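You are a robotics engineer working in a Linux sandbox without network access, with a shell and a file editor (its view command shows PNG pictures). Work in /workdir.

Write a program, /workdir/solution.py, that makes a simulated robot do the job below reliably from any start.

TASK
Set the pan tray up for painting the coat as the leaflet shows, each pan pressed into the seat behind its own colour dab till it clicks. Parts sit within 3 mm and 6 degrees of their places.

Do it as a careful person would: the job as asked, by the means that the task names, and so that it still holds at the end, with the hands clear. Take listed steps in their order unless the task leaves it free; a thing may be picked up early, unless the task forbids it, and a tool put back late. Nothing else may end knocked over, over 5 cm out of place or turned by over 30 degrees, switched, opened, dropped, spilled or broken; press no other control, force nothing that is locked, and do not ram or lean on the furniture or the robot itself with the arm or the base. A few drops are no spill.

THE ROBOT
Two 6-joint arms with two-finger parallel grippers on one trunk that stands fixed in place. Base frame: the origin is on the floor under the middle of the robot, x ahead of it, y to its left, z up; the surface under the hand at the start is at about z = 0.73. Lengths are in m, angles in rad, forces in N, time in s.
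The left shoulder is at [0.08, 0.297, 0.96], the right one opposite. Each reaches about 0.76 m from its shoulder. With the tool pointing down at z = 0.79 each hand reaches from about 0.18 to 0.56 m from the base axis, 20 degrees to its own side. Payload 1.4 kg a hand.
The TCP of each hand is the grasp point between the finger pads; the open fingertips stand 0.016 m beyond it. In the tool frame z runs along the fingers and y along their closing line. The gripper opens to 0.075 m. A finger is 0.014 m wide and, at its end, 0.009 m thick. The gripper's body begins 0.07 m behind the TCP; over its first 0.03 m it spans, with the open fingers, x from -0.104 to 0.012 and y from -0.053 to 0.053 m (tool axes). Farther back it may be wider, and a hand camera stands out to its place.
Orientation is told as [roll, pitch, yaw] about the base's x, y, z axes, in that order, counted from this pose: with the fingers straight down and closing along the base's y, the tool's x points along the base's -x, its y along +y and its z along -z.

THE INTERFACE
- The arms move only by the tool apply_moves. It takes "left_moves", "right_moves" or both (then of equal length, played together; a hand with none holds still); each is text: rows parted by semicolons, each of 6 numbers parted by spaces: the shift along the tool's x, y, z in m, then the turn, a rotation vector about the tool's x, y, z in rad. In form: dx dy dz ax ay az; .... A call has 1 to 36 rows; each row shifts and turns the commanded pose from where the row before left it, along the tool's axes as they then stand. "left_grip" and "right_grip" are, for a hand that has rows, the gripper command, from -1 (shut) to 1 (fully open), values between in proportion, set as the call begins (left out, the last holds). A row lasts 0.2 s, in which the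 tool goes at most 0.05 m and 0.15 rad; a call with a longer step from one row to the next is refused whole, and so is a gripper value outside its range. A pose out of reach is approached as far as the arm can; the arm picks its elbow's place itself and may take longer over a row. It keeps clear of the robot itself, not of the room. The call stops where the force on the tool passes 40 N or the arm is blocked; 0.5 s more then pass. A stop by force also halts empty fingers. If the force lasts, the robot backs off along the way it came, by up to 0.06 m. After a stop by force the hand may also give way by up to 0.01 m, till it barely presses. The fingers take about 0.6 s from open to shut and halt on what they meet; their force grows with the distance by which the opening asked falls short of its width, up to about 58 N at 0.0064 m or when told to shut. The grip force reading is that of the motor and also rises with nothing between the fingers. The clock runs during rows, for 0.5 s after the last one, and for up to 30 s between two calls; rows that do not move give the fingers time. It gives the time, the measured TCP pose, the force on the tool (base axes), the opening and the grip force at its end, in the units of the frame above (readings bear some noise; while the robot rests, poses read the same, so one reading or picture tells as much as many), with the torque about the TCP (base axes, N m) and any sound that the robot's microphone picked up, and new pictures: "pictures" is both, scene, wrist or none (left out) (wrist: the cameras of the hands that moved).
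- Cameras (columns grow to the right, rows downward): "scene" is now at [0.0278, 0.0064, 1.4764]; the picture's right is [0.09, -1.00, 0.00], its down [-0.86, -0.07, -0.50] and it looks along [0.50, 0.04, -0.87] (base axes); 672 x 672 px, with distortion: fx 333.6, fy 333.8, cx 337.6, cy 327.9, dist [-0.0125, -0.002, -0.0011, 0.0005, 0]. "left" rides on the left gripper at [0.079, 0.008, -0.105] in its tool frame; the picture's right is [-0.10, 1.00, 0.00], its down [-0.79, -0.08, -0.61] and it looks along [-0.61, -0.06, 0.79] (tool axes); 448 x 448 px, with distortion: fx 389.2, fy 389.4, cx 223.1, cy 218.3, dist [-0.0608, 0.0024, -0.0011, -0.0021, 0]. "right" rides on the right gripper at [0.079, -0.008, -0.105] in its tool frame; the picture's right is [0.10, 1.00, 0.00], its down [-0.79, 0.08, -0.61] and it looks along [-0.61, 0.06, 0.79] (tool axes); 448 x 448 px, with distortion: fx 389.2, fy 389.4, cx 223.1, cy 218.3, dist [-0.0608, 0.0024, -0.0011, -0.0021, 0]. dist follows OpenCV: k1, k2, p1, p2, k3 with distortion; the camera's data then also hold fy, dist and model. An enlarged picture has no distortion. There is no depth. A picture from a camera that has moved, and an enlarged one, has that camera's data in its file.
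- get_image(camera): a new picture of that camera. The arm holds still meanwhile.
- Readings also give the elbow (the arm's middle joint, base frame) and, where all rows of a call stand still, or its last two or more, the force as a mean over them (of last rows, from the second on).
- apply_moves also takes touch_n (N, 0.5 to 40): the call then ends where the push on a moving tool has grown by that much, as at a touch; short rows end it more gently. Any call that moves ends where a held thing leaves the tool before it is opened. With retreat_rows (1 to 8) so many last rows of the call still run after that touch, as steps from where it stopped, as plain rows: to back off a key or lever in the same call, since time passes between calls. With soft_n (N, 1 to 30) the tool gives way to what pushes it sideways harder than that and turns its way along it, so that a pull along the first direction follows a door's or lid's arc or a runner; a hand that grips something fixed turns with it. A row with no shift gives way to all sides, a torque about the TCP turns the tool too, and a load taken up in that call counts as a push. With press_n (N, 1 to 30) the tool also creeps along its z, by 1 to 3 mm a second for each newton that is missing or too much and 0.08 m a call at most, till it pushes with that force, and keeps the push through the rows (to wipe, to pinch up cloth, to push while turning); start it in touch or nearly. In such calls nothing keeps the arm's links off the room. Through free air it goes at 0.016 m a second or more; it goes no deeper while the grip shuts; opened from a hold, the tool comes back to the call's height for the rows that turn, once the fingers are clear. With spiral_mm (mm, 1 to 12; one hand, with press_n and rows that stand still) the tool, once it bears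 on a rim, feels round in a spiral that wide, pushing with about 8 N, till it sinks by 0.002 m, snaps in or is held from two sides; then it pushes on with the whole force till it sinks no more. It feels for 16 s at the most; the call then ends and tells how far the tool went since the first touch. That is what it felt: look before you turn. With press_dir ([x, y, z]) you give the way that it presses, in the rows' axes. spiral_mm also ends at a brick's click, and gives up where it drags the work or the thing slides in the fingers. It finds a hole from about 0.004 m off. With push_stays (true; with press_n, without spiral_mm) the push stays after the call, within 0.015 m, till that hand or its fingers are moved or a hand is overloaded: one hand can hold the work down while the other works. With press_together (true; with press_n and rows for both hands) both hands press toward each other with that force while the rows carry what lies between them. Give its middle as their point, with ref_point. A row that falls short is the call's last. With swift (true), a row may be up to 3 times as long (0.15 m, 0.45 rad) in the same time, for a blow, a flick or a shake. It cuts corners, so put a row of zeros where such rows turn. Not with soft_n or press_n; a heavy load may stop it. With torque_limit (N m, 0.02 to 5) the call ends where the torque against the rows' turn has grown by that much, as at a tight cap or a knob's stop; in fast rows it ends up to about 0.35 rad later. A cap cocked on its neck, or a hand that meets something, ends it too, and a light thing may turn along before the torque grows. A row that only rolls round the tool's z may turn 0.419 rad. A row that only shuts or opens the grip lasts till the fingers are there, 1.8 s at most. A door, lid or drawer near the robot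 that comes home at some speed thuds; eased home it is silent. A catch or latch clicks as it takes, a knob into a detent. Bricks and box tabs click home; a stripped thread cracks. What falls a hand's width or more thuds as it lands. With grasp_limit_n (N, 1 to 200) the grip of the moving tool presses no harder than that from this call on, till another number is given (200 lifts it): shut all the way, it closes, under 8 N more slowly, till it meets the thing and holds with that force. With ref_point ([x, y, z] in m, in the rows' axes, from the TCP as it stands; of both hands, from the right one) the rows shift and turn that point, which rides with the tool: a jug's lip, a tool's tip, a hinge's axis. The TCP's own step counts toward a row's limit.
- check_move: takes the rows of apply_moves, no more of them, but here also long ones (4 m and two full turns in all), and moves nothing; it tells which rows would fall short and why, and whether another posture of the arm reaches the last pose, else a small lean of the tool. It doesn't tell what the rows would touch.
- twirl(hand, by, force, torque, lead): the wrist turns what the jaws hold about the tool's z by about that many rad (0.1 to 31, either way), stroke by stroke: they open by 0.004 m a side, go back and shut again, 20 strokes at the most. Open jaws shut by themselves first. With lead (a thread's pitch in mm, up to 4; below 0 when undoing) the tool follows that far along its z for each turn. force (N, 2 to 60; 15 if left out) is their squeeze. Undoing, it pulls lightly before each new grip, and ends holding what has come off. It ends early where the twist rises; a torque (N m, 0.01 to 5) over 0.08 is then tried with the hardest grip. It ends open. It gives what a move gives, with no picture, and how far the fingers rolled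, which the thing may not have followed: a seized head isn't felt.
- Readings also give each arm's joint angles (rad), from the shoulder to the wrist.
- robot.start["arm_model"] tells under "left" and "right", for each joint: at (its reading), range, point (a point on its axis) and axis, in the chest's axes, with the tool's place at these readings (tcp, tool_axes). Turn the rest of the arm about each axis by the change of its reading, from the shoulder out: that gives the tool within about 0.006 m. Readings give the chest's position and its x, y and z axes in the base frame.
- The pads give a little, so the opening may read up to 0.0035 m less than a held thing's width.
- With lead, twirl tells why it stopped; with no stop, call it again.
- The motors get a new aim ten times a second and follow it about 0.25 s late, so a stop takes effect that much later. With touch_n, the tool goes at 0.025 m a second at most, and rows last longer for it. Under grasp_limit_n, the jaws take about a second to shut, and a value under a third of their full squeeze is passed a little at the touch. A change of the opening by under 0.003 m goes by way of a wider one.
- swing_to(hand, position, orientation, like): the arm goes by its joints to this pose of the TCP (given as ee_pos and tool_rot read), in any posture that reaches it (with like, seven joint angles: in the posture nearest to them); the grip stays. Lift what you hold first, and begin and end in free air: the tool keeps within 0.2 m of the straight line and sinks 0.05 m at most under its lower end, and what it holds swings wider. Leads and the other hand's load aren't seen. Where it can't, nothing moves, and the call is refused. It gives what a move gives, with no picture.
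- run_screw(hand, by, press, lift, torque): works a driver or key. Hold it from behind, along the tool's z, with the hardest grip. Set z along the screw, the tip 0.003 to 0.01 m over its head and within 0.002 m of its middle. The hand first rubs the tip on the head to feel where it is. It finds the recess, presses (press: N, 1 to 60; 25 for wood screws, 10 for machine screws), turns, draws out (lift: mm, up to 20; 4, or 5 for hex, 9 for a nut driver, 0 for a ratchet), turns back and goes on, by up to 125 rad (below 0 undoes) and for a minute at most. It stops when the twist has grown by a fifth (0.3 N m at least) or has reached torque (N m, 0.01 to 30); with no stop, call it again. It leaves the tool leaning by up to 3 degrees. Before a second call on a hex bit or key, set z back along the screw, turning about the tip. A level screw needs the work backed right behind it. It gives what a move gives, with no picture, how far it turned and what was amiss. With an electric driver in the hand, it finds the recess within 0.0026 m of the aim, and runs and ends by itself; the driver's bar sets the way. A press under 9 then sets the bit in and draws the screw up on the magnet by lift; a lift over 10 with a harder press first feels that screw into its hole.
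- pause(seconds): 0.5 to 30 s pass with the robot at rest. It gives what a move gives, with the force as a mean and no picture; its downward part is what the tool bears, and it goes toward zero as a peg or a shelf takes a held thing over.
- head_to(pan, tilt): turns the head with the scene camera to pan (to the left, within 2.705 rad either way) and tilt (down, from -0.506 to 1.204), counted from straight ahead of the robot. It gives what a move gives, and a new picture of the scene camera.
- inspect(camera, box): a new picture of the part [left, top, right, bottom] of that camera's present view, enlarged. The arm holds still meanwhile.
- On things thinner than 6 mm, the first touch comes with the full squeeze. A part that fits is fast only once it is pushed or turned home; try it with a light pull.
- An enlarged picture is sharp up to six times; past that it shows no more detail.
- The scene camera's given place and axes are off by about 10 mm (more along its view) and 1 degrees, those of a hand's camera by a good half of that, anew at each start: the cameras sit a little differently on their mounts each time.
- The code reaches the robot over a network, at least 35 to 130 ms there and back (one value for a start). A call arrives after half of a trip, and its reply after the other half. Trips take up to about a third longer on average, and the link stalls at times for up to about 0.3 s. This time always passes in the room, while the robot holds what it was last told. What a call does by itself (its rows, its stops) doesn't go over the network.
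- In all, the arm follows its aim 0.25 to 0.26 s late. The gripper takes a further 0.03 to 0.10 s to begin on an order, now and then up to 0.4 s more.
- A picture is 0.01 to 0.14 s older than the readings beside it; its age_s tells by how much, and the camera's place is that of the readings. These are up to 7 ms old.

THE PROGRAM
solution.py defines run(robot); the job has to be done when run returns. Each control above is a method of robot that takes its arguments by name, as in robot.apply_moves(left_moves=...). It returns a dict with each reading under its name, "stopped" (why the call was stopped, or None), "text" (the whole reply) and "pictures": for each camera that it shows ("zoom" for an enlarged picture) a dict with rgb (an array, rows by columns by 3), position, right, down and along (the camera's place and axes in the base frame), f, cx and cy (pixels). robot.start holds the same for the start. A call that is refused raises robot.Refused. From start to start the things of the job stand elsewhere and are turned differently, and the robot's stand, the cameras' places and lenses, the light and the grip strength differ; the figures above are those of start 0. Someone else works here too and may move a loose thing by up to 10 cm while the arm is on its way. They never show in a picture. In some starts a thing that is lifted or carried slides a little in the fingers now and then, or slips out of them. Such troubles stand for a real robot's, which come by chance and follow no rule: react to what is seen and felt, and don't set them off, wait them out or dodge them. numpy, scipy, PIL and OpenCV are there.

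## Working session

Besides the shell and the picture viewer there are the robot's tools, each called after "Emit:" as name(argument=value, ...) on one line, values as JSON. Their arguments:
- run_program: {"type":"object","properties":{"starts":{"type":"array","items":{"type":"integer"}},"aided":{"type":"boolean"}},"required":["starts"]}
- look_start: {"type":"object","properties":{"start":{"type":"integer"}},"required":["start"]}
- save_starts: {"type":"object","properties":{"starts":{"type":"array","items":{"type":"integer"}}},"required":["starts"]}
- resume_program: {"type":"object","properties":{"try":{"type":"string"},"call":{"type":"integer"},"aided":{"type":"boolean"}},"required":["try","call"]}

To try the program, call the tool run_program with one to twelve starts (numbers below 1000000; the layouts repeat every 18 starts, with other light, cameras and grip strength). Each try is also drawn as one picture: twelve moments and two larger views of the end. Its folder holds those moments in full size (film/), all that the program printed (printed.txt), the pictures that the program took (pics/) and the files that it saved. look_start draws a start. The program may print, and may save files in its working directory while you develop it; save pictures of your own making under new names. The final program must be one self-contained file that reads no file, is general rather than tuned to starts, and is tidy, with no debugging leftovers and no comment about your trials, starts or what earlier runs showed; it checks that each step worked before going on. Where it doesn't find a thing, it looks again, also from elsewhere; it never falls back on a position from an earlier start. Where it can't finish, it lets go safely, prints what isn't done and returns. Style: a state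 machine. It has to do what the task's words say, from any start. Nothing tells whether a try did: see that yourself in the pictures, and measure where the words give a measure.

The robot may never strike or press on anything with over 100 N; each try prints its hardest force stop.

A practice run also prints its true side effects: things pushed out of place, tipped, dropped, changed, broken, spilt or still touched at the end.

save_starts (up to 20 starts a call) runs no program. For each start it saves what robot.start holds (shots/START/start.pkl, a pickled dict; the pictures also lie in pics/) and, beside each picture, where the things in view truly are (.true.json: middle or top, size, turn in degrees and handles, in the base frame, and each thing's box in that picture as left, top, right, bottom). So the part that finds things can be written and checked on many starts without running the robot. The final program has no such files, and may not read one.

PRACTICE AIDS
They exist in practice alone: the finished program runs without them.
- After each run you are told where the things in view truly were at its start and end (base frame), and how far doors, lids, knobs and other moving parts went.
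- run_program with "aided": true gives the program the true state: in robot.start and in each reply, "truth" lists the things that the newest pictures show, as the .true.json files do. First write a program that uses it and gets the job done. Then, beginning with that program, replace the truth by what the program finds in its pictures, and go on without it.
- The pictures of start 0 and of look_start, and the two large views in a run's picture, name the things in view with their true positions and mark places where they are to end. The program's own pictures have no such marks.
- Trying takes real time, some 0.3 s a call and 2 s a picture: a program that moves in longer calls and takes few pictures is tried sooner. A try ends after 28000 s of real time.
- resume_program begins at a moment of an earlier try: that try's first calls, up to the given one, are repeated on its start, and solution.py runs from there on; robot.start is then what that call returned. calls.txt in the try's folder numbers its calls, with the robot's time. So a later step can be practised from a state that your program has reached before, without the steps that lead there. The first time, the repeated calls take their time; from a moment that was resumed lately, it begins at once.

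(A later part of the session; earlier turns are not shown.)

```bash
cd /workdir; cat src/p1_*.py src/p2_*.py
```

```text
"""Sets the pan tray up as its leaflet shows.

The scene camera finds the tray and the parts, a planner picks a hand and a hold for each part
(by way of a free spot on the mat where one hold will not do), and the hand's camera steers the
grasp and the insertion. Lengths are in mm and angles in degrees; a pose is a 4 x 4 matrix.
"""
import copy
import functools
import itertools
import re

import cv2
import numpy as np
from scipy.optimize import linear_sum_assignment
from scipy.spatial import ConvexHull
from scipy.spatial.transform import Rotation

# ---------------------------------------------------------------------------------- geometry

X, Y, Z = np.eye(3)
norm = np.linalg.norm


def pose(place=(0, 0, 0), turn=(0, 0, 0)):
    """The pose at a place, turned by a rotation vector or matrix."""
    T = np.eye(4)
    T[:3, 3] = place
    T[:3, :3] = turn if np.ndim(turn) == 2 else Rotation.from_rotvec(turn, degrees=True).as_matrix()
    return T


def spin(axis, angle):
    return pose(turn=axis * angle)


def inv(T):
    return np.linalg.inv(T)


def apply(T, points):
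    """Points carried by a pose, or by each of a stack of poses."""
    return points @ np.swapaxes(T[..., :3, :3], -1, -2) + T[..., None, :3, 3]


def gap(A, B):
    """Shift and rotation vector, in the outer frame's axes, that take pose A to pose B."""
    turn = Rotation.from_matrix(B[:3, :3] @ A[:3, :3].T).as_rotvec(degrees=True)
    return np.r_[B[:3, 3] - A[:3, 3], turn]


def moved(T, by):
    return pose(T[:3, 3] + by[:3], pose(turn=by[3:])[:3, :3] @ T[:3, :3])


def raised(T, height):
    return pose(Z * height) @ T


def tilt(T):
    return np.degrees(np.arccos(np.clip(T[..., 2, 2], -1, 1)))


def corners(low, high):
    return np.array(list(itertools.product(*zip(low, high))), float)


def circle(centre, radius, count):
    angle = np.arange(count) * 2 * np.pi / count
    return np.add(centre, radius * np.c_[np.cos(angle), np.sin(angle), 0 * angle])


def hull(points):
    """The planes of the convex solid round some points, repeated to a fixed count."""
    planes = np.unique(ConvexHull(points).equations.round(6), axis=0)
    return np.resize(planes, (20, 4))


def hidden(points, eye, solids, swell):
    """Which points lie behind one of the convex solids, swollen by so much, as seen from the eye."""
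    if not len(solids):
        return np.zeros(len(points), bool)
    solids = np.asarray(solids)
    start = np.einsum("pi,sji->psj", points, solids[..., :3]) + solids[..., 3] - swell
    end = solids[..., :3] @ eye + solids[..., 3] - swell
    cross = start / np.where(start == end, 1e-9, start - end)
    enter = np.where(start >= end, cross, 0).max(2)
    leave = np.where(start < end, cross, 1).min(2)
    return (np.maximum(enter, 0) < np.minimum(leave, 1)).any(1)


class Shape:
    """What a camera can make out of a thing: its edges, its tinted faces and what it hides."""

    def __init__(self, half=(0, 0, 0), step=2.0):
        self.half = np.array(half, float)
        self.step = step
        self.edges = np.zeros((0, 10))      # point, tangent, side from which alone it shows, rounding
        self.lathe = np.zeros((0, 3))       # station on the axis, radius, slope
        self.axis = Z
        self.solids = []
        self.skin = np.zeros((0, 3))        # where its colour shows
        self.round = False
        self.same = [pose()]                # turns that leave it looking the same
        self.stances = [pose()]             # the ways in which it can lie, the right one first

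    def bulk(self):
        """Points all over the outside of the shape."""
        grid = np.array(list(itertools.product(*(np.linspace(-1, 1, int(h / 2.5) + 2) for h in self.half))))
        grid = grid[abs(grid).max(1) == 1]
        if self.round:
            grid[:, :2] *= (abs(grid[:, :2]).max(1) / (norm(grid[:, :2], axis=1) + 1e-9))[:, None]
        return grid * self.half

    def path(self, points, facing=(0, 0, 0), rounding=0):
        points = np.array(points, float)
            count = max(1, int(norm(b - a) / self.step))
            part = (np.arange(count) + 1.0)[:, None] / (count + 1)
            rest = np.tile(np.r_[(b - a) / norm(b - a), facing, rounding], (count, 1))
            self.edges = np.r_[self.edges, np.c_[a + part * (b - a), rest]]

    def frame(self, centre, half_x, half_y, facing=0, rounding=0):
        """A level rectangle; facing 1 or -1 shows each side from outside or inside only."""
        for out, along in ((X * half_x, Y * half_y), (Y * half_y, X * half_x)):
            for side in (1, -1):
                middle = np.add(centre, side * out)
                self.path([middle - along, middle + along], facing * side * out / norm(out), rounding)

    def slab(self, centre, half_y, profile, pieces):
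        """A plate from the right half of its outline in x and z, and that of its convex pieces."""
        def faces(points):
            return [np.insert(np.array(points, float), 1, side * half_y, axis=1) + centre for side in (-1, 1)]
        outline = faces(profile + [(-x, z) for x, z in profile[::-1]] + profile[:1])
        for points in outline + list(np.stack(outline, 1)[:-1]):
            self.path(points)
        for piece in pieces:
            right, left = (np.concatenate(faces([(side * x, z) for x, z in piece])) for side in (1, -1))
            self.solids += [hull(np.r_[right, left])] if min(piece)[0] == 0 else [hull(right), hull(left)]

    def ring(self, centre, radius, facing=0):
        out = circle((0, 0, 0), 1, int(2 * np.pi * radius / self.step))
        self.edges = np.r_[self.edges, np.c_[centre + radius * out, np.cross(Z, out), facing * out, np.zeros(len(out))]]

    def turned(self, axis, profile):
        """The outline of a round body from its profile of (station, radius)."""
        self.axis = axis
        for a, b in zip(np.array(profile, float), profile[1:]):
            count = max(1, int((b[0] - a[0]) / self.step))
            part = (np.arange(count) + 1.0)[:, None] / (count + 1)
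            slope = np.full(count, (b[1] - a[1]) / (b[0] - a[0]))
            self.lathe = np.r_[self.lathe, np.c_[a + part * (b - a), slope]]

    def sunk(self, depth):
        """The same shape with its foot hidden in a seat."""
        shape = copy.copy(self)
        shape.edges = self.edges[self.edges[:, 2] > depth - self.half[2]]
        return shape

    def holding(self, things):
        """The same shape, partly hidden by things that are set into it, as (pose, shape)."""
        shape = copy.copy(self)
        shape.solids = self.solids + [planes @ inv(T) - (0, 0, 0, 1.2) for T, thing in things for planes in thing.solids]
        return shape

    def seen_from(self, eye):
        """Points and tangents of the edges that show from an eye in the shape's own frame."""
        edges = self.edges.copy()
        sight = eye - edges[:, :3]
        facing = (sight * edges[:, 6:9]).sum(1) / norm(sight, axis=1)
        up = np.cross(edges[:, 3:6], sight)
        edges[:, :3] += up * (edges[:, 9] * np.sign(up[:, 2]) / (norm(up, axis=1) + 1e-9))[:, None]
        edges = edges[(facing > 0.1) | ~edges[:, 6:9].any(1)]
        found = [edges[~hidden(edges[:, :3], eye, self.solids, -0.2), :6]]
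        across = eye - self.axis * (eye @ self.axis)
        station, radius, slope = self.lathe.T[:, :, None]
        cos = (radius + slope * (eye @ self.axis - station)) / (norm(across) + 1e-9)
        across /= norm(across) + 1e-9
        for side in (1, -1):
            out = cos * across + side * np.sqrt(abs(1 - cos ** 2)) * np.cross(self.axis, across)
            tangent = (self.axis + slope * out) / np.hypot(1, slope)
            found.append(np.c_[station * self.axis + radius * out, tangent][abs(cos[:, 0]) < 0.9])
        found = np.concatenate(found)
        return found[:, :3], found[:, 3:]


class Cup(Shape):
    """A round vessel with a rounded lip."""

    def __init__(self, radius, height, wall, floor, lip):
        super().__init__((radius, radius, height / 2))
        self.wall, self.floor = wall, floor - height / 2
        self.lip = lip                      # the radius and height of the lip's core
        self.round = True
        self.ring(Z * (0.7 - height / 2), radius - 0.3)
        self.turned(Z, [(-height / 2, radius), (height / 2, radius)])
        self.solids = [hull(np.r_[circle(Z * height / 2, radius, 18), circle(Z * (0.7 - height / 2), radius - 0.3, 18)])]
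        self.skin = circle((0, 0, 0), radius * 0.7, 12)
        self.same = [spin(Z, yaw) for yaw in range(0, 360, 15)]
        self.stances += [spin(X, 90), spin(X, 180)]

    def seen_from(self, eye):
        radius, _, top = self.half
        out = circle((0, 0, 0), 1, int(2 * np.pi * radius / self.step))
        along = np.cross(Z, out)
        lip = out * self.lip[0] + Z * self.lip[1]
        grazing = np.cross(along, eye - lip)
        grazing /= norm(grazing, axis=1)[:, None]
        found = [np.hstack(super().seen_from(eye))]
        for normals in (grazing, -grazing):
            clear = (normals[:, 2] > -0.3) & ((eye[2] > top) | (out @ eye > radius))
            found.append(np.c_[lip + normals * self.wall / 2, along][clear])
        if eye[2] > top:
            floor = out * (radius - self.wall) + Z * self.floor
            mouth = floor + (eye - floor) * (top - self.floor) / (eye[2] - self.floor)
            found.append(np.c_[floor, along][norm(mouth[:, :2], axis=1) < radius - self.wall - 0.5])
        return np.hsplit(np.concatenate(found), 2)
# ------------------------------------------------------------------ the things and their places

MAT_TOP, MAT_THICKNESS = 738.0, 8.0
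PLATE = 11.0                                # the tray's floor over the mat
SEATS = [(x, 108.0 - 37 * k) for x in (68.0, 4.0) for k in range(5)]    # the back row first
DAB_BEFORE_SEAT = 27.5
RINGS = [(67.9, -98.1), (7.9, -98.1), (-60.1, -98.1)]
SLOT, FIXED_REST = (-64.2, 52.1), (-64.2, -21.9)
NOTCH, NOTCH_FLOOR = 14.0, 16.0
BRUSH_MIDDLE = 24.1
# Blocks in the frame of the tray or the mat: x, y, half length, half width, top.
ON_TRAY = [(0, 0, 100, 135, PLATE), (*SEATS[2], 21, 91, PLATE + 3.5), (*SEATS[7], 21, 91, PLATE + 3.5),
           (4, -98, 88, 30, PLATE + 4.7), (*SLOT, 30.6, 8, PLATE + 5.6), (*FIXED_REST, 27, 4, PLATE + 24)]
BRUSH_STANDS = [(x, y) for x in (-124, -64) for y in (-217, -287)]
ON_MAT = [(40, -200, 260, 637, -MAT_THICKNESS), (-10, 0, 170, 350, 0), (20, -295, 31, 8, 6)]
ON_MAT += [(x, y, 12.5, 4, 8) for x, y in BRUSH_STANDS]
POSTS = [(x + side * 9, y, 3.5, 4, 16) for x, y in BRUSH_STANDS for side in (1, -1)]
# Lightness and chroma against the mat.
WHITE, STEEL, BLACK = (0.9, 0.01, 0.03, -0.04), (-0.2, 0.04, 0.01, -0.05), (-0.8, 0.03, 0, -0.03)
TEAL, BLUE, YELLOW = (0.1, -0.15, 0.1, 0.05), (-0.3, -0.3, -0.14, 0.44), (0.15, 0.75, 0.42, -1.17)


def add_rest(shape, centre):
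    outer, inner = [(26.9, 11.4), (22.35, 11.4), (19.4, 7.6), (19.4, 3.6)], [(8.6, 3.6), (8.6, 7.6), (5.75, 11.4)]
    shape.slab(centre, 3.9, [(26.9, -12)] + outer + inner,
               [[(0, -12), (26.9, -12), (26.9, 3.6)], [(0, 3.6)] + inner, [(26.9, 3.6)] + outer])


def tray_shape():
    shape = Shape((100, 135, 35), step=4.0)
    walls = [(seat, 17.3, 12.45, 3.45, -1) for seat in SEATS]
    walls += [(seat, 21.0, 91.1, 3.45, 1) for seat in (SEATS[2], SEATS[7])]
    walls += [(SLOT, 27.5, 4.6, 5.6, -1), (SLOT, 30.6, 8.0, 5.6, 1)]
    for place, half_x, half_y, height, facing in walls:
        shape.frame((*place, PLATE + height), half_x, half_y)
        if half_y > 5:
            shape.frame((*place, PLATE), half_x, half_y, facing)
    for place, bore in zip(RINGS, (19.43, 19.43, 26.43)):
        for radius, facing in ((bore, -1), (bore + 3.55, 1)):
            shape.ring((*place, PLATE + 4.7), radius)
            shape.ring((*place, PLATE), radius, facing)
    add_rest(shape, (*FIXED_REST, PLATE + 12))
    shape.frame((0, 0, PLATE - 3), 97, 132, -1, rounding=3)
    return shape


def pan_shape(painted):
    shape = Shape((17, 12, 7))
    shape.slab((0, 0, 0), 12, [(17, -3.85), (17, 7)], [])
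    shape.frame((0, 0, -7), 14, 9)
    shape.solids = [hull(np.r_[corners((-17, -12, -3.85), (17, 12, 7)), corners((-14, -9, -7), (14, 9, 7))])]
    if painted:
        shape.frame((0, 0, 7.1), 15.55, 10.55)
    shape.skin = np.array([(x, y, 7.0) for x in (-11, 0, 11) for y in (-6, 0, 6)])
    shape.same.append(spin(Z, 180))
    shape.stances += [spin(X, 90), spin(X, 180), spin(Y, 90)]
    return shape


def rest_shape():
    shape = Shape((27, 4, 12))
    add_rest(shape, (0, 0, 0))
    shape.skin = np.array([(x, 0, z) for x in range(-24, 25, 8) for z in (-6, 2)], float)
    shape.same.append(spin(Z, 180))
    shape.stances += [spin(X, 90), spin(X, 180)]
    return shape


def brush_shape():
    shape = Shape((80, 5, 5))
    butt = [(-77 - 3 * np.cos(angle), 3.1 * np.sin(angle)) for angle in np.linspace(0, np.pi / 2, 9)]
    shape.turned(X, butt + [(-58, 4.93), (40, 4.93), (59, 3.7), (66, 4), (79, 0.8)])
    for station, radius in ((40, 5), (59.5, 3.7)):
        hoop = circle((0, 0, station), radius, 20)[:, ::-1]
        for a, b in zip(hoop, np.roll(hoop, 1, axis=0)):
            shape.path([a, b], (a + b) * (0, 1, 1) / (2 * radius))
    shape.solids = [hull(corners((-76, -3, -3), (76, 3, 3)))]
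    shape.skin = np.outer(np.arange(-76, 40, 6), X)
    shape.same = [spin(X, roll + flip) for flip in (0, 180) for roll in (0, 10, -10, 20, -20)]
    return shape


def stands_shape():
    shape = Shape()
    horn = [(11.85, 0), (11.85, 15.5), (8.2, 15.5), (5.4, 11.6), (5.4, 8)]
    for x, y in BRUSH_STANDS:
        shape.slab((x, y, 0), 3.9, horn, [[(0, 0), (11.85, 0), (11.85, 8)], horn])
    return shape


def hand_shape(opening):
    """The fingers and the gripper's body in the tool frame."""
    shape = Shape()
    for side in (1, -1):
        def spot(x, out, z):
            return x, side * (opening / 2 + out), z
        shape.path([spot(8.2, 1.67, 11.2), spot(8.4, 6.18, -15.1), spot(8.6, 22.57, -54.9)])
        if opening > 60:
            shape.path([spot(-2.8, -1.46, 11.2), spot(-41.1, 0.95, -28.9)])
        levels = [[spot(x, out, z) for x in (8.5, back) for out in (inner, outer)] for z, back, inner, outer
                  in ((15, -3, -1, 1.5), (-15, -28, 0, 6.2), (-70, -80, 0, 29))]
        shape.solids += [hull(levels[0] + levels[1]), hull(levels[1] + levels[2])]
    shape.solids.append(hull(corners((-104, -53, -100), (10, 53, -66))))
    return shape


TRAY, REST, BRUSH = tray_shape(), rest_shape(), brush_shape()
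PAN, BLANK_PAN = pan_shape(True), pan_shape(False)      # white paint makes no edge in its pan
DIPPER, DISH = Cup(19, 30, 1.5, 2, (18.75, 14.05)), Cup(26, 18, 3.15, 4, (24.4, 7.4))
STANDS = stands_shape()
MAT = Shape((170, 350, 0), step=6.0)
MAT.frame((-10, 0, 0), 170, 350)
TRAY_ON_MAT = Shape(step=8.0)               # as much as a picture of the whole table shows
TRAY_ON_MAT.frame((-10, 0, 0), 170, 350)
TRAY_ON_MAT.frame((0, 0, PLATE - 2), 100, 135)
LEAFLET = Shape((4, 210, 150), step=5.0)    # from the middle of its foot, z up along the sheet
LEAFLET.path([(0, 210, 120), (0, 210, 0), (0, -210, 0), (0, -210, 120)])
LEAFLET_SLANT = 25.0
```

```bash
cd /workdir; cat src/p3_*.py
```

```text
# ------------------------------------------------------------------------------------ vision

class View:
    """A picture with its camera: pose in the world, lens, and the things that block its sight."""

    def __init__(self, picture, camera=None):
        self.rgb = picture["rgb"]
        self.smooth = cv2.GaussianBlur(self.rgb.astype(np.float32), (0, 0), 0.6)
        self.size = np.array(self.rgb.shape[1::-1])
        self.focal = np.array([picture["f"], picture.get("fy", picture["f"])])
        self.centre = np.array([picture["cx"], picture["cy"]])
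        self.lens = picture.get("dist", np.zeros(5))
        u, _, v = np.linalg.svd(np.c_[picture["right"], picture["down"], picture["along"]])
        self.told = pose(1000 * np.array(picture["position"]), u @ v)
        self.camera = self.told if camera is None else camera
        self.blocks = []                    # (pose in the camera's frame, shape)
        self.strokes = None
        self.grey = np.full(3, 98.0)

    def hide(self, things):
        """Tells which things, as (pose, shape), may block the sight from now on."""
        self.blocks = [(inv(self.camera) @ T, shape) for T, shape in things]

    def project(self, points):
        local = (points - self.camera[:3, 3]) @ self.camera[:3, :3]
        flat = local[..., :2] / np.maximum(local[..., 2:], 10)
        if self.lens.any():
            k1, k2, p1, p2, k3 = self.lens
            r = np.minimum((flat * flat).sum(-1, keepdims=True), 2.5)
            flat = flat * (1 + r * (k1 + r * (k2 + r * k3)) + 2 * flat @ [[p2], [p1]]) + r * (p2, p1)
        return flat * self.focal + self.centre

    def slopes(self, points):
        """Pixels per mm that points move in the picture along each world axis."""
        axes = self.camera[:3, :3].T
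        local = ((points - self.camera[:3, 3]) @ axes.T)[..., None]
        depth = np.maximum(local[..., 2:, :], 10)
        return self.focal[:, None] * (axes[:2] - local[..., :2, :] / depth * axes[2]) / depth

    def shows(self, points, border=4):
        """Which world points lie in the picture and are not behind a known thing."""
        pixels = self.project(points)
        clear = ((pixels >= border) & (pixels < self.size - 1 - border)).all(1)
        for T, shape in self.blocks:
            back = inv(self.camera @ T)
            clear[clear] = ~hidden(apply(back, points[clear]), inv(T)[:3, 3], shape.solids, 1.0)
        return clear

    def outline(self, shape, T, whole=False):
        """The edges of a shape that show: own-frame points, pixels and normals in the picture."""
        eye = (inv(T) @ self.camera)[:3, 3]
        points, tangents = shape.seen_from(eye)
        if not whole:
            clear = self.shows(apply(T, points))
            points, tangents = points[clear], tangents[clear]
        pixels = self.project(apply(T, points))
        along = self.project(apply(T, points + 0.1 * tangents)) - pixels
        normals = along[:, ::-1] * (-1, 1) / (norm(along, axis=1)[:, None] + 1e-12)
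        # An edge that runs away from the eye keeps fewer of its points.
        broadside = norm(np.cross(tangents, eye - points), axis=1) / norm(eye - points, axis=1)
        kept = np.diff(np.cumsum(np.minimum(1.2 * broadside, 1)).astype(int), prepend=0) > 0
        return points[kept], pixels[kept], normals[kept]

    def share(self, shape, T):
        """How much of a shape's outline the picture shows."""
        return self.shows(apply(T, self.outline(shape, T, whole=True)[0])).mean()

    def sample(self, pixels, image=None):
        pixels = np.asarray(pixels, np.float32)
        return cv2.remap(self.smooth if image is None else image, pixels[..., 0], pixels[..., 1],
                         cv2.INTER_CUBIC, borderMode=cv2.BORDER_REPLICATE)

    def colour(self, points):
        return np.median(self.sample(self.project(points)[None])[0], axis=0)

    def tones(self, colours):
        """Lightness and chroma against the mat's colour, which cancels the light."""
        ratio = np.log(np.maximum(colours, 4) / self.grey)
        return np.concatenate([ratio.mean(-1, keepdims=True), ratio - ratio.mean(-1, keepdims=True)], -1)

    def erase(self, shape, T):
        """Takes a thing that is accounted for out of the search for others."""
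        pixels = np.round(self.outline(shape, T)[1] / 2 - 0.25).astype(np.int32)
        for strokes in self.stroke_maps() if len(pixels) else []:
            if len(shape.skin):
                cv2.fillConvexPoly(strokes, cv2.convexHull(pixels), -0.05)
            for pixel in pixels:
                cv2.circle(strokes, pixel, 1, 0, -1)

    def edges_near(self, pixels, normals, reach):
        """For each pixel, how far along its normal the likeliest edge lies, and how sure it is."""
        steps = np.arange(-reach - 1, reach + 1.01, 0.5)
        across = pixels[:, None] + normals[:, None] * steps[:, None]
        along = normals[:, None, ::-1] * (-1, 1)
        profile = sum(self.sample(across + k * along) for k in (-2, -1, 0, 1, 2)) / 5
        rise = norm(profile[:, 2:] - profile[:, :-2], axis=2) / np.sqrt(3)
        before, peak, after = rise[:, :-2], rise[:, 1:-1], rise[:, 2:]
        merit = np.sqrt(peak) * np.exp(-0.5 * (steps[2:-2] / (0.6 * reach)) ** 2)
        merit *= (peak >= before) & (peak > after) & (peak > 1.5)
        best = np.arange(len(pixels)), merit.argmax(1)
        bend = np.minimum(before[best] - 2 * peak[best] + after[best], -1e-6)
        offset = steps[2:-2][best[1]] + np.clip((before[best] - after[best]) / bend / 4, -.5, .5)
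        return offset, (merit[best] > 0) * np.minimum(peak[best] / 6, 1)

    def stroke_maps(self):
        """How much each spot looks like an edge, at half size, for eight directions of the normal."""
        if self.strokes is None:
            dx, dy = (cv2.Sobel(self.smooth, cv2.CV_32F, *d) / 8 for d in ((1, 0), (0, 1)))
            xx, xy, yy = (dx * dx).mean(2), (dx * dy).mean(2), (dy * dy).mean(2)
            total = xx + yy + 1e-3
            self.strokes = []
            for angle in np.arange(8) * np.pi / 8:
                cos, sin = float(np.cos(angle)), float(np.sin(angle))
                share = (xx * cos ** 2 + 2 * xy * cos * sin + yy * sin ** 2) / total
                stroke = halved(total / (total + 16) * share * share * share)
                near, wide = (cv2.GaussianBlur(stroke, (0, 0), blur) for blur in (0.6, 4))
                self.strokes.append(near - 0.7 * wide)
        return self.strokes


def halved(image):
    return cv2.resize(image, None, fx=0.5, fy=0.5, interpolation=cv2.INTER_AREA)


def directions(normals):
    """Which of the eight stroke maps suits each normal."""
    return np.round(np.arctan2(normals[:, 1], normals[:, 0]) * 8 / np.pi).astype(int) % 8


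def window_mean(maps, pixels, reach):
    """The mean, over pixels and their half-size maps, of the square windows round them."""
    total = np.zeros((2 * reach + 1, 2 * reach + 1), np.float32)
    for image, (u, v) in zip(maps, (np.round(pixels / 2 - 0.25).astype(int) - reach).tolist()):
        piece = image[max(v, 0):max(v + 2 * reach + 1, 0), max(u, 0):max(u + 2 * reach + 1, 0)]
        top, left = max(-v, 0), max(-u, 0)
        total[top:top + piece.shape[0], left:left + piece.shape[1]] += piece
    return total / max(len(pixels), 1)


def slide(view, shape, T, reach, depth=1.0, tint=None, count=1):
    """Slides a shape's outline over the picture by up to reach mm: the best (merit, pose) pairs.

    depth weighs a change of height against a level shift; tint is a map of the shape's colour.
    """
    points, pixels, normals = view.outline(shape, T, whole=tint is not None)
    if len(pixels) < 12:
        return []
    every = slice(None, None, len(pixels) // (200 if tint is None else 70) + 1)
    middle = norm(pixels - pixels.mean(0), axis=1).argmin()
    anchor = apply(T, points[[middle]])[0]
    scale = norm(view.slopes(anchor)) / 2.8
    radius = int(reach * scale) + 1
    merit = window_mean([view.stroke_maps()[way] for way in directions(normals[every])], pixels[every], radius)
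    if tint is not None:
        spots = view.project(apply(T, shape.skin))
        merit += 0.25 * window_mean([tint] * len(spots), spots, radius)
    found = []
    for _ in range(count):
        _, best, _, at = cv2.minMaxLoc(merit)
        cv2.circle(merit, at, int(8 * scale), -1, -1)
        point, target = anchor.copy(), pixels[middle] + 2 * (np.array(at) - radius)
        for _ in range(2):
            slopes = view.slopes(point)
            loose = (slopes * (1, 1, depth ** 2 + 1e-4)).T
            point += loose @ np.linalg.solve(slopes @ loose, target - view.project(point))
        found.append((best, pose(point - anchor, np.eye(3)) @ T))
    return found


def fit(views, shape, T, spread, prior=None, reaches=(5, 4, 3, 2, 1.5, 1.5), frame=np.eye(3)):
    """Draws a shape's edges onto those in the pictures, held to a prior pose by its spread.

    Gives the pose, the share of its edges that the pictures bear out, and the pose's spread.
    """
    prior = T if prior is None else prior
    axes = np.kron(np.eye(2), frame) / spread
    stiffness = axes @ axes.T
    for reach in reaches:
        pairs = []
        for view in views:
            points, pixels, normals = view.outline(shape, T)
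            if len(points):
                offset, sure = view.edges_near(pixels, normals, reach)
                pairs.append((view, points, pixels + normals * offset[:, None], normals, sure))
        if sum(len(pair[1]) for pair in pairs) < 12:
            return T, 0.0, np.array(spread, float)
        sure = np.concatenate([pair[4] for pair in pairs])
        for _ in range(3):
            rows, misses = [], []
            for view, points, targets, normals, _ in pairs:
                world = apply(T, points)
                pull = np.einsum("pi,pij->pj", normals, view.slopes(world))
                rows.append(np.c_[pull, np.radians(np.cross(world - T[:3, 3], pull))])
                misses.append(((targets - view.project(world)) * normals).sum(1))
            rows, misses = np.concatenate(rows), np.concatenate(misses)
            weights = sure / (1 + (misses / (0.4 * reach)) ** 2) ** 2
            knowledge = rows.T @ (rows * weights[:, None]) + stiffness
            T = moved(T, np.linalg.solve(knowledge, rows.T @ (weights * misses)
                                         + stiffness @ gap(T, prior)))
    support = np.mean(sure / (1 + (misses / 1.0) ** 4))
    return T, support, np.sqrt(np.diag(inv(knowledge)))


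def swarm_search(view, shape, T, spread, frame):
    """A few poses round T whose edges lie on those of the picture: a swarm of poses closes in on them."""
    points, _, normals = view.outline(shape, T)
    if len(points) < 12:
        return []
    every = slice(None, None, len(points) // 100 + 1)
    points, ways = points[every], directions(normals[every])
    middle = apply(T, points.mean(0)[None])[0]
    random = np.random.default_rng(0)
    swarm = np.zeros((1, 6))
    for count, scatter, blur, kept in ((4000, 1.0, 2.0, 80), (25, 0.3, 1.2, 50), (25, 0.12, 0.6, 30), (25, 0.05, 0.3, 150)):
        swarm = (swarm[:, None] + scatter * random.standard_normal((len(swarm), count, 6))).reshape(-1, 6)
        steps = (swarm * spread).reshape(-1, 2, 3) @ frame.T
        poses = np.tile(np.eye(4), (len(swarm), 1, 1))
        poses[:, :3, :3] = Rotation.from_rotvec(steps[:, 1], degrees=True).as_matrix()
        poses[:, :3, 3] = middle + steps[:, 0] - poses[:, :3, :3] @ middle
        poses = poses @ T
        maps = np.array([cv2.GaussianBlur(strokes, (0, 0), blur) for strokes in view.stroke_maps()])
        cells = (view.project(apply(poses, points)) / 2 + 0.25).clip(0, view.size / 2 - 1).astype(int)
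        merit = maps[ways, cells[..., 1], cells[..., 0]].mean(1)
        best = np.argsort(0.004 * merit.max() * (swarm ** 2).sum(1) - merit)[:kept]
        swarm, poses = swarm[best], poses[best]
    found = []
    for T in poses:
        if len(found) < 3 and all(norm(gap(T, other)) > 2 for other in found):
            found.append(T)
    return found


def locate(view, shape, prior, spread, frame=np.eye(3), enough=0.88):
    """Like fit, for a shape that may lie some way off. The spread counts along the axes of frame."""
    def likelihood(result):
        return result[1] - 0.006 * norm(gap(prior, result[0]) @ np.kron(np.eye(2), frame) / spread) ** 2

    best = fit([view], shape, prior, spread, frame=frame)
    for centre, share in ((prior, 1.0), (None, 0.3)):
        if best[1] < enough:
            starts = swarm_search(view, shape, best[0] if centre is None else centre, share * np.array(spread), frame)
            best = max([best] + [fit([view], shape, T, spread, prior, frame=frame) for T in starts], key=likelihood)
    return best


def unlike(tones, tone):
    """How far tones lie from a thing's own, in units of what light and gloss can do to it."""
    chroma = norm(tones[..., 1:] - tone[1:], axis=-1) / (0.06 + 0.25 * norm(tone[1:]))
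    return np.hypot(chroma, (tones[..., 0] - tone[0]) / 0.5)
```

```bash
cd /workdir; cat src/p4_*.py
```

```text
# ------------------------------------------------------------------------------- the work place

TIPS = np.array([pose()] + [pose(turn=axis * angle) for axis in circle((0, 0, 0), 1, 12) for angle in range(4, 33, 4)])


class Part:
    """A loose thing: how it looks, where it lies (T, None while unknown) and where it belongs."""

    def __init__(self, name, shape, tone, seat, depth):
        self.name, self.shape, self.tone = name, shape, np.array(tone)
        self.look = BLANK_PAN if shape is PAN and unlike(self.tone, np.array(WHITE)) < 1.5 else shape
        self.seat = seat                    # its place in the tray's frame
        self.goal = None                    # and in the world
        self.depth = depth                  # how far it sinks past the rim of its seat
        self.bulk = shape.bulk() * ((1, 0, 1) if shape is BRUSH else 1)
        self.T = None
        self.home = False
        self.clicked = self.fast = False    # a pan: whether it has clicked in, and no catch has let go since
        self.crooked = 0                    # how far it looked turned from its goal
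        self.tries = self.relays = 0
        self.failed = []                    # (arm, tool pose) of the holds that did not work
        self.sought = []                    # the places where a hand's camera did not find it
        self.post = None                    # (arm, tool pose) from which it was seen in its seat

    def off_goal(self, T):
        """The least shift and turn that take a pose of the part to its goal."""
        return gap(T, likest(self.shape, self.goal, T))

    def sits(self, T, leeway=1):
        """Whether a pose of the part is that in its seat, as near as a camera tells."""
        off = self.off_goal(T) / leeway
        return norm(off[:2]) < 1.8 and abs(off[2]) < 2.8 and norm(off[3:]) < 3.8


def likest(shape, T, other):
    """Among the poses that look the same as T, the one turned least from another."""
    if shape.round or shape is BRUSH:
        turn = (inv(T) @ other)[:3, :3]
        a, b = (0, 1) if shape.round else (1, 2)
        return T @ spin(shape.axis, np.degrees(np.arctan2(turn[b, a] - turn[a, b], turn[a, a] + turn[b, b])))
    return max((T @ same for same in shape.same), key=lambda S: np.sum(S[:3, :3] * other[:3, :3]))


def levelled(shape, T):
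    """The nearest pose in which a shape lies flat."""
    if shape is BRUSH:
        return pose(T[:3, 3], Z * np.degrees(np.arctan2(T[1, 0], T[0, 0])))
    up = T[2, :3]
    if shape.round:
        flat = Z * np.sign(up[2]) if abs(up[2]) > 0.7 else up * (1, 1, 0)
    else:
        flat = np.where(abs(up) == abs(up).max(), up, 0)
    turn = Rotation.align_vectors([Z], [T[:3, :3] @ flat / norm(flat)])[0]
    return pose(T[:3, 3], turn.as_matrix() @ T[:3, :3])


def attitudes(shape, tumbled):
    """The turns in which a search tries a shape."""
    if shape is BRUSH:
        return [] if tumbled else [spin(Z, yaw) for yaw in range(2, 362, 4)]
    if shape.round and not tumbled:
        return [pose()] + [spin(Z, yaw) @ spin(X, 20) for yaw in range(0, 360, 45)]
    return [spin(Z, yaw) @ stance for stance in (shape.stances[1:] if tumbled else shape.stances[:1])
            for yaw in range(0, 360 if abs(stance[2, 2]) < 0.5 else 1 if shape.round else 180, 15)]


class World:
    """The tray, the leaflet and the parts, as the cameras have found them."""

    def __init__(self, tray, leaflet, dabs):
        self.mat, self.tray, self.leaflet = tray, None, leaflet

        def part(name, shape, tone, place, floor, depth, yaw=0):
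            return Part(name, shape, tone, pose((*place, floor + shape.half[2]), Z * yaw), depth)

        self.parts = [part(f"pan {k % 5 + 1} of the {('back', 'front')[k // 5]} row", PAN, dab, seat, PLATE, 3.5)
                      for k, (seat, dab) in enumerate(zip(SEATS, dabs))]
        self.parts += [part(f"{name} dipper", DIPPER, STEEL, ring, PLATE, 4.7)
                       for name, ring in zip(("back", "front"), RINGS)]
        self.parts += [part("mixing dish", DISH, TEAL, RINGS[2], PLATE, 4.7),
                       part("brush rest", REST, BLACK, SLOT, PLATE, 5.6)]
        self.parts += [part(f"{name} brush", BRUSH, tone, (SLOT[0] + side * NOTCH, BRUSH_MIDDLE),
                            PLATE + NOTCH_FLOOR, 5, 90)
                       for name, tone, side in (("blue", BLUE, 1), ("yellow", YELLOW, -1))]
        self.put_tray(tray)

    def put_tray(self, tray):
        """Notes where the tray is, with the seats and what sits in them."""
        self.tray = tray
        for part in self.parts:
            part.goal = tray @ part.seat
            if part.home:
                part.T = part.goal

    def floor(self, points):
        """The height of the table, the mat or the tray under some points."""
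        heights = np.full(len(points), -MAT_THICKNESS)
        for frame, blocks in ((self.mat, ON_MAT), (self.tray, ON_TRAY)):
            x, y, _ = apply(inv(frame), points).T
            for middle_x, middle_y, half_x, half_y, top in blocks:
                heights[(abs(x - middle_x) <= half_x) & (abs(y - middle_y) <= half_y) & (heights < top)] = top
        return MAT_TOP + heights

    def obstacles(self, but=None):
        """All that a hand must keep clear of, as (pose, half size, whether round); table and mat come first."""
        found = [(frame @ pose((x, y, top - 50)), (half_x, half_y, 50), False)
                 for frame, blocks in ((self.mat, ON_MAT + POSTS), (self.tray, ON_TRAY))
                 for x, y, half_x, half_y, top in blocks]
        found += [(part.T, part.shape.half, part.shape.round)
                  for part in self.parts if part is not but and part.T is not None]
        found += [(self.leaflet @ pose((30, 0, 150)), (35, 215, 160), False),
                  (self.mat @ pose((300, 540, 200)), (300, 100, 400), False),      # the shelf
                  (pose((0, 0, 825)), (172, 430, 17), False)]                       # the robot's plate
        return found + [(pose((60, y, 930)), (62, 62, 90), True) for y in (-300, 300)]

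    def misfit(self, view, part, T):
        """How little the colour seen at a pose is that of the part."""
        spots = apply(T, part.shape.skin)
        spots = spots[view.shows(spots)]
        if len(spots) < 3:
            return 1.0
        tone = view.tones(view.colour(spots))
        if part.shape is PAN and (view.camera[:3, 3] - T[:3, 3]) @ T[:3, 2] < 100:
            return 0.7 + unlike(tone, np.array(WHITE) - (0.3, 0, 0, 0)) / 2
        return unlike(tone, part.tone)

    def rise(self, part, T, footprint=1.0):
        """How far a pose, or each of a stack, must go up for the part to just touch what is under it."""
        under, points = apply(T, footprint * part.bulk), apply(T, part.bulk)
        return (self.floor(under.reshape(-1, 3)).reshape(under.shape[:-1]) - points[..., 2]).max(-1)

    def uneven(self, part, T):
        """Whether a part at this pose lies on or near a step, where it may be tipped."""
        return np.ptp(self.floor(apply(T, 1.2 * part.bulk))) > 0

    def on_tray(self, T):
        return (abs((inv(self.tray) @ T)[:2, 3]) < TRAY.half[:2] + 10).all()

    def laid(self, part, T):
        """A pose put down on what is under it, and levelled unless it is plainly tipped."""
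        flat = levelled(part.shape, T)
        T = flat if part.shape is BRUSH or norm(gap(T, flat)[3:]) < 6 else T
        return raised(T, self.rise(part, T, 0.85))

    def settle(self, view, part, T, thorough):
        """Fits a pose near T in which the part lies level or tipped over an edge: (pose, support)."""
        results = []
        for tipping in (False, True):
            S, sight = T, T[:3, 3] - view.camera[:3, 3]
            for reaches in ((4, 3, 2), (2, 1.5)):
                S = levelled(part.shape, S)
                if tipping:
                    tips = pose(S[:3, 3]) @ TIPS @ pose(turn=S[:3, :3])
                    S = tips[self.rise(part, tips).argmin()]
                footprint = 1 if tipping or part.shape is BRUSH else 0.2
                for _ in range(3):
                    S = pose(0.8 * sight * self.rise(part, S, footprint) / sight[2]) @ S
                lean = 3 if tipping else 0.3
                spread = (4, 4, 0.7, lean, lean, 8)
                S, support, _ = fit([view], part.shape, S, spread, reaches=reaches)
            if thorough:
                S, support, _ = locate(view, part.shape, S, spread)
            results.append((S, support - 0.03 * max(self.rise(part, S, 0.75) - 2, 0)))
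            if part.shape is BRUSH or support < 0.3 or not self.uneven(part, S):
                break
        return max(results, key=lambda result: result[1])

    def sightings(self, view, parts, tumbled):
        """Places in a picture where one of these parts, all of one shape, may lie."""
        shape = parts[0].shape
        tones = [part.tone for part in parts] + ([np.array(WHITE)] if tumbled and shape is PAN else [])
        seen = view.tones(halved(view.smooth))
        tint = np.max([np.exp(-unlike(seen, tone) ** 2 / 2) for tone in tones], axis=0).astype(np.float32)
        tinted = cv2.erode(tint, np.ones((2, 2))) > 0.5
        turns = [raised(turn, -apply(turn, parts[0].bulk)[:, 2].min()) for turn in attitudes(shape, tumbled)]
        rough = []
        for x, y in itertools.product(range(-150, 400, 150), range(-680, 400, 150)):
            tile = self.mat @ pose((x, y, 0))
            pixels = view.project(apply(tile, corners((-70, -70, 0), (70, 70, 20))))
            (left, top), (right, bottom) = np.clip([pixels.min(0), pixels.max(0)], 0, view.size).astype(int) // 2
            if tinted[top:bottom, left:right].any():
                for turn in turns:
                    rough += slide(view, shape, tile @ turn, 90, 0, tint, 1 + len(parts) // 2)
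        chosen = []
        for _, T in sorted(rough, key=lambda pair: -pair[0]):
            close = sum(norm(T[:3, 3] - other[:3, 3]) < 14 for other in chosen)
            if close < 3 and self.on_table(T):
                chosen.append(T)
                if len(chosen) == 3 * len(parts) + 8:
                    break

        def rated(T, thorough):
            T, support = self.settle(view, parts[0], T, thorough)
            merit = slide(view, shape, T, 0, 0, tint)[0][0]
            return (0.6 * support + 0.7 * merit) * min(1, view.share(shape, T) + 0.2), view, T

        found = [rated(slide(view, shape, T, 6, 0, tint)[0][1], False) for T in chosen]
        best = []
        for quality, _, T in sorted(found, key=lambda item: -item[0]):
            new = all(norm(gap(likest(shape, T, other), other)) > 10 for other in best)
            if new and quality > 0.45 and min(self.misfit(view, part, T) for part in parts) < 3:
                best.append(T)
        return found + [rated(T, True) for T in best[:len(parts) + 2]]

    def on_table(self, T):
        x, y, _ = (inv(self.mat) @ T)[:3, 3]
        behind, along, _ = (inv(self.leaflet) @ T)[:3, 3]
        return -230 < x < 480 and y < 440 and not (behind > -8 and abs(along) < 225 + behind / 2)

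    def follow_tray(self, views):
        """Finds the tray again, in case that it has been shifted."""
        tries = [self.tray] + [T for yaw in range(-20, 21, 4) for _, T in slide(views[0], TRAY, self.tray @ spin(Z, yaw), 120, 0)]
        T, support, _ = max((fit(views, TRAY, T, (5, 5, 0.01, 0.01, 0.01, 3)) for T in tries), key=lambda result: result[1])
        if support > 0.5 and norm(gap(self.tray, T)) > 1.5:
            self.put_tray(pose((*T[:2, 3], MAT_TOP), Z * gap(pose(), T)[5]))

    def search(self, views):
        """Looks all over the pictures for the parts whose place is not known."""
        known = [(part.shape, part.T) for part in self.parts if part.T is not None]
        for view, thing in itertools.product(views, [(TRAY, self.tray), (MAT, self.mat)] + known):
            view.erase(*thing)
        pans, dippers, others = self.parts[:10], self.parts[10:12], self.parts[12:]
        for group in [pans] + [[part] for part in others] + [dippers]:
            found = []
            for tumbled, enough in ((False, 0.72), (True, 0.52)):
                missing = [part for part in group if part.T is None]
                if missing and (not tumbled or any(part.tries for part in missing)):
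                    found += [item for view in views for item in self.sightings(view, missing, tumbled)]
                if missing:
                    self.assign(views, missing, found, enough)

    def track(self, views, part):
        """Checks that a part is still at its last place. One that was in its seat is only doubted."""
        views = [view for view in views if view.shows(apply(part.T, part.bulk)).all()]
        for view in views:
            view.hide([(other.T, other.shape) for other in self.parts if other is not part and other.T is not None])
            look = part.look.sunk(part.depth) if part.home else part.look
            T, support, _ = locate(view, look, part.T, (4, 4, 0.3, 1, 1, 3), enough=0.7)
            there = support > 0.55 and self.misfit(view, part, T) < 2.3
            view.hide([])
            if there and part.home:
                part.home = norm(part.off_goal(T)[:2]) < 2.5
            elif there:
                part.T = T
            if there:
                return
        if views:
            part.T, part.home = part.T if part.post else None, False

    def assign(self, views, parts, found, enough):
        """Gives each part the sighting that suits it best."""
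        taken = [part.T for part in self.parts if part.T is not None]
        distinct = []
        for quality, view, T in sorted(found, key=lambda item: -item[0]):
            suits = [quality - 0.03 * self.misfit(view, part, T) ** 2
                     - 0.1 * sum(norm(T[:2, 3] - place) < 15 for place in part.sought) for part in parts]
            if max(suits) > enough and all(norm(T[:3, 3] - other[:3, 3]) > 15 for other in taken):
                taken.append(T)
                distinct.append((suits, T))
        worth = np.array([suits for suits, _ in distinct]).reshape(-1, len(parts)) - enough
        for row, column in zip(*linear_sum_assignment(np.maximum(worth, 0), maximize=True)):
            if worth[row, column] > 0:
                parts[column].T = distinct[row][1]
                for view in views:
                    view.erase(parts[column].shape, parts[column].T)


def find_tray(view):
    """The tray's rough pose from a picture of the whole table, or None."""
    rough = [pair for x in (350, 500) for y in (-100, 50, 200) for yaw in (-8, -4, 0, 4, 8)
             for pair in slide(view, TRAY_ON_MAT, pose((x, y, MAT_TOP), Z * yaw), 100, 0)]
    fits = [fit([view], TRAY_ON_MAT, T, (20, 20, 15, 1.5, 1.5, 4))
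            for _, T in sorted(rough, key=lambda pair: -pair[0])[:5]]
    T, support, _ = max(fits, key=lambda result: result[1])
    return T if support > 0.45 else None


def refine_tray(views, rough):
    """The tray's pose from enlarged pictures, or None."""
    spread = (20, 20, 15, 1.5, 1.5, 2)
    starts = [T for yaw in (-3, 0, 3) for _, T in slide(views[0], TRAY, rough @ spin(Z, yaw), 80, 0)]
    T, support, _ = max((fit(views, TRAY, T, spread, reaches=(6, 4, 3, 2, 1.5, 1.5)) for T in starts),
                        key=lambda result: result[1])
    return T if support > 0.55 else None


def take_light(view, tray):
    """Notes the mat's colour in a picture."""
    spots = apply(tray, np.array([(x, y, 0) for x in range(-165, 160, 15) for y in range(-340, 341, 20)
                                  if abs(x) > 110 or abs(y) > 145]))
    spots = spots[view.shows(spots)]
    if len(spots) > 10:
        view.grey = view.colour(spots)


def find_mount(view, mount, opening):
    """The camera's pose in the tool frame, from the fingers in its picture."""
    hand, tool = hand_shape(opening), view.camera @ inv(mount)
    starts = [T for depth in (-8, -4, 0, 4, 8) for _, T in slide(view, hand, pose(depth * view.camera[:3, 2]) @ tool, 18)]
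    T, support, _ = max((fit([view], hand, T, (5, 5, 5, 0.6, 0.6, 0.6), tool, (8, 6, 4, 3, 2, 1.5)) for T in starts),
                        key=lambda result: result[1])
    return inv(T) @ view.camera


def find_leaflet(views, tray):
    rough = [pair for view in views for yaw in np.arange(-14, 15, 1.0)
             for pair in slide(view, LEAFLET, tray @ pose((220, 0, -MAT_THICKNESS), Z * yaw)
                               @ spin(Y, LEAFLET_SLANT), 90, 0, count=2)]
    starts = [T for _, T in sorted(rough, key=lambda pair: -pair[0]) if (inv(tray) @ T)[0, 3] > 175][:12]
    fits = [fit(views, LEAFLET, T, (10, 10, 0.3, 0.3, 2, 3)) for T in starts]
    return max(fits, key=lambda result: result[1])[0]


def read_dabs(view, tray):
    patch = np.array([(x - DAB_BEFORE_SEAT, y, PLATE) for x in (-1, 0, 1) for y in (-3, 0, 3, 6)])
    return [view.tones(view.colour(apply(tray, patch + (*seat, 0)))) for seat in SEATS]
```

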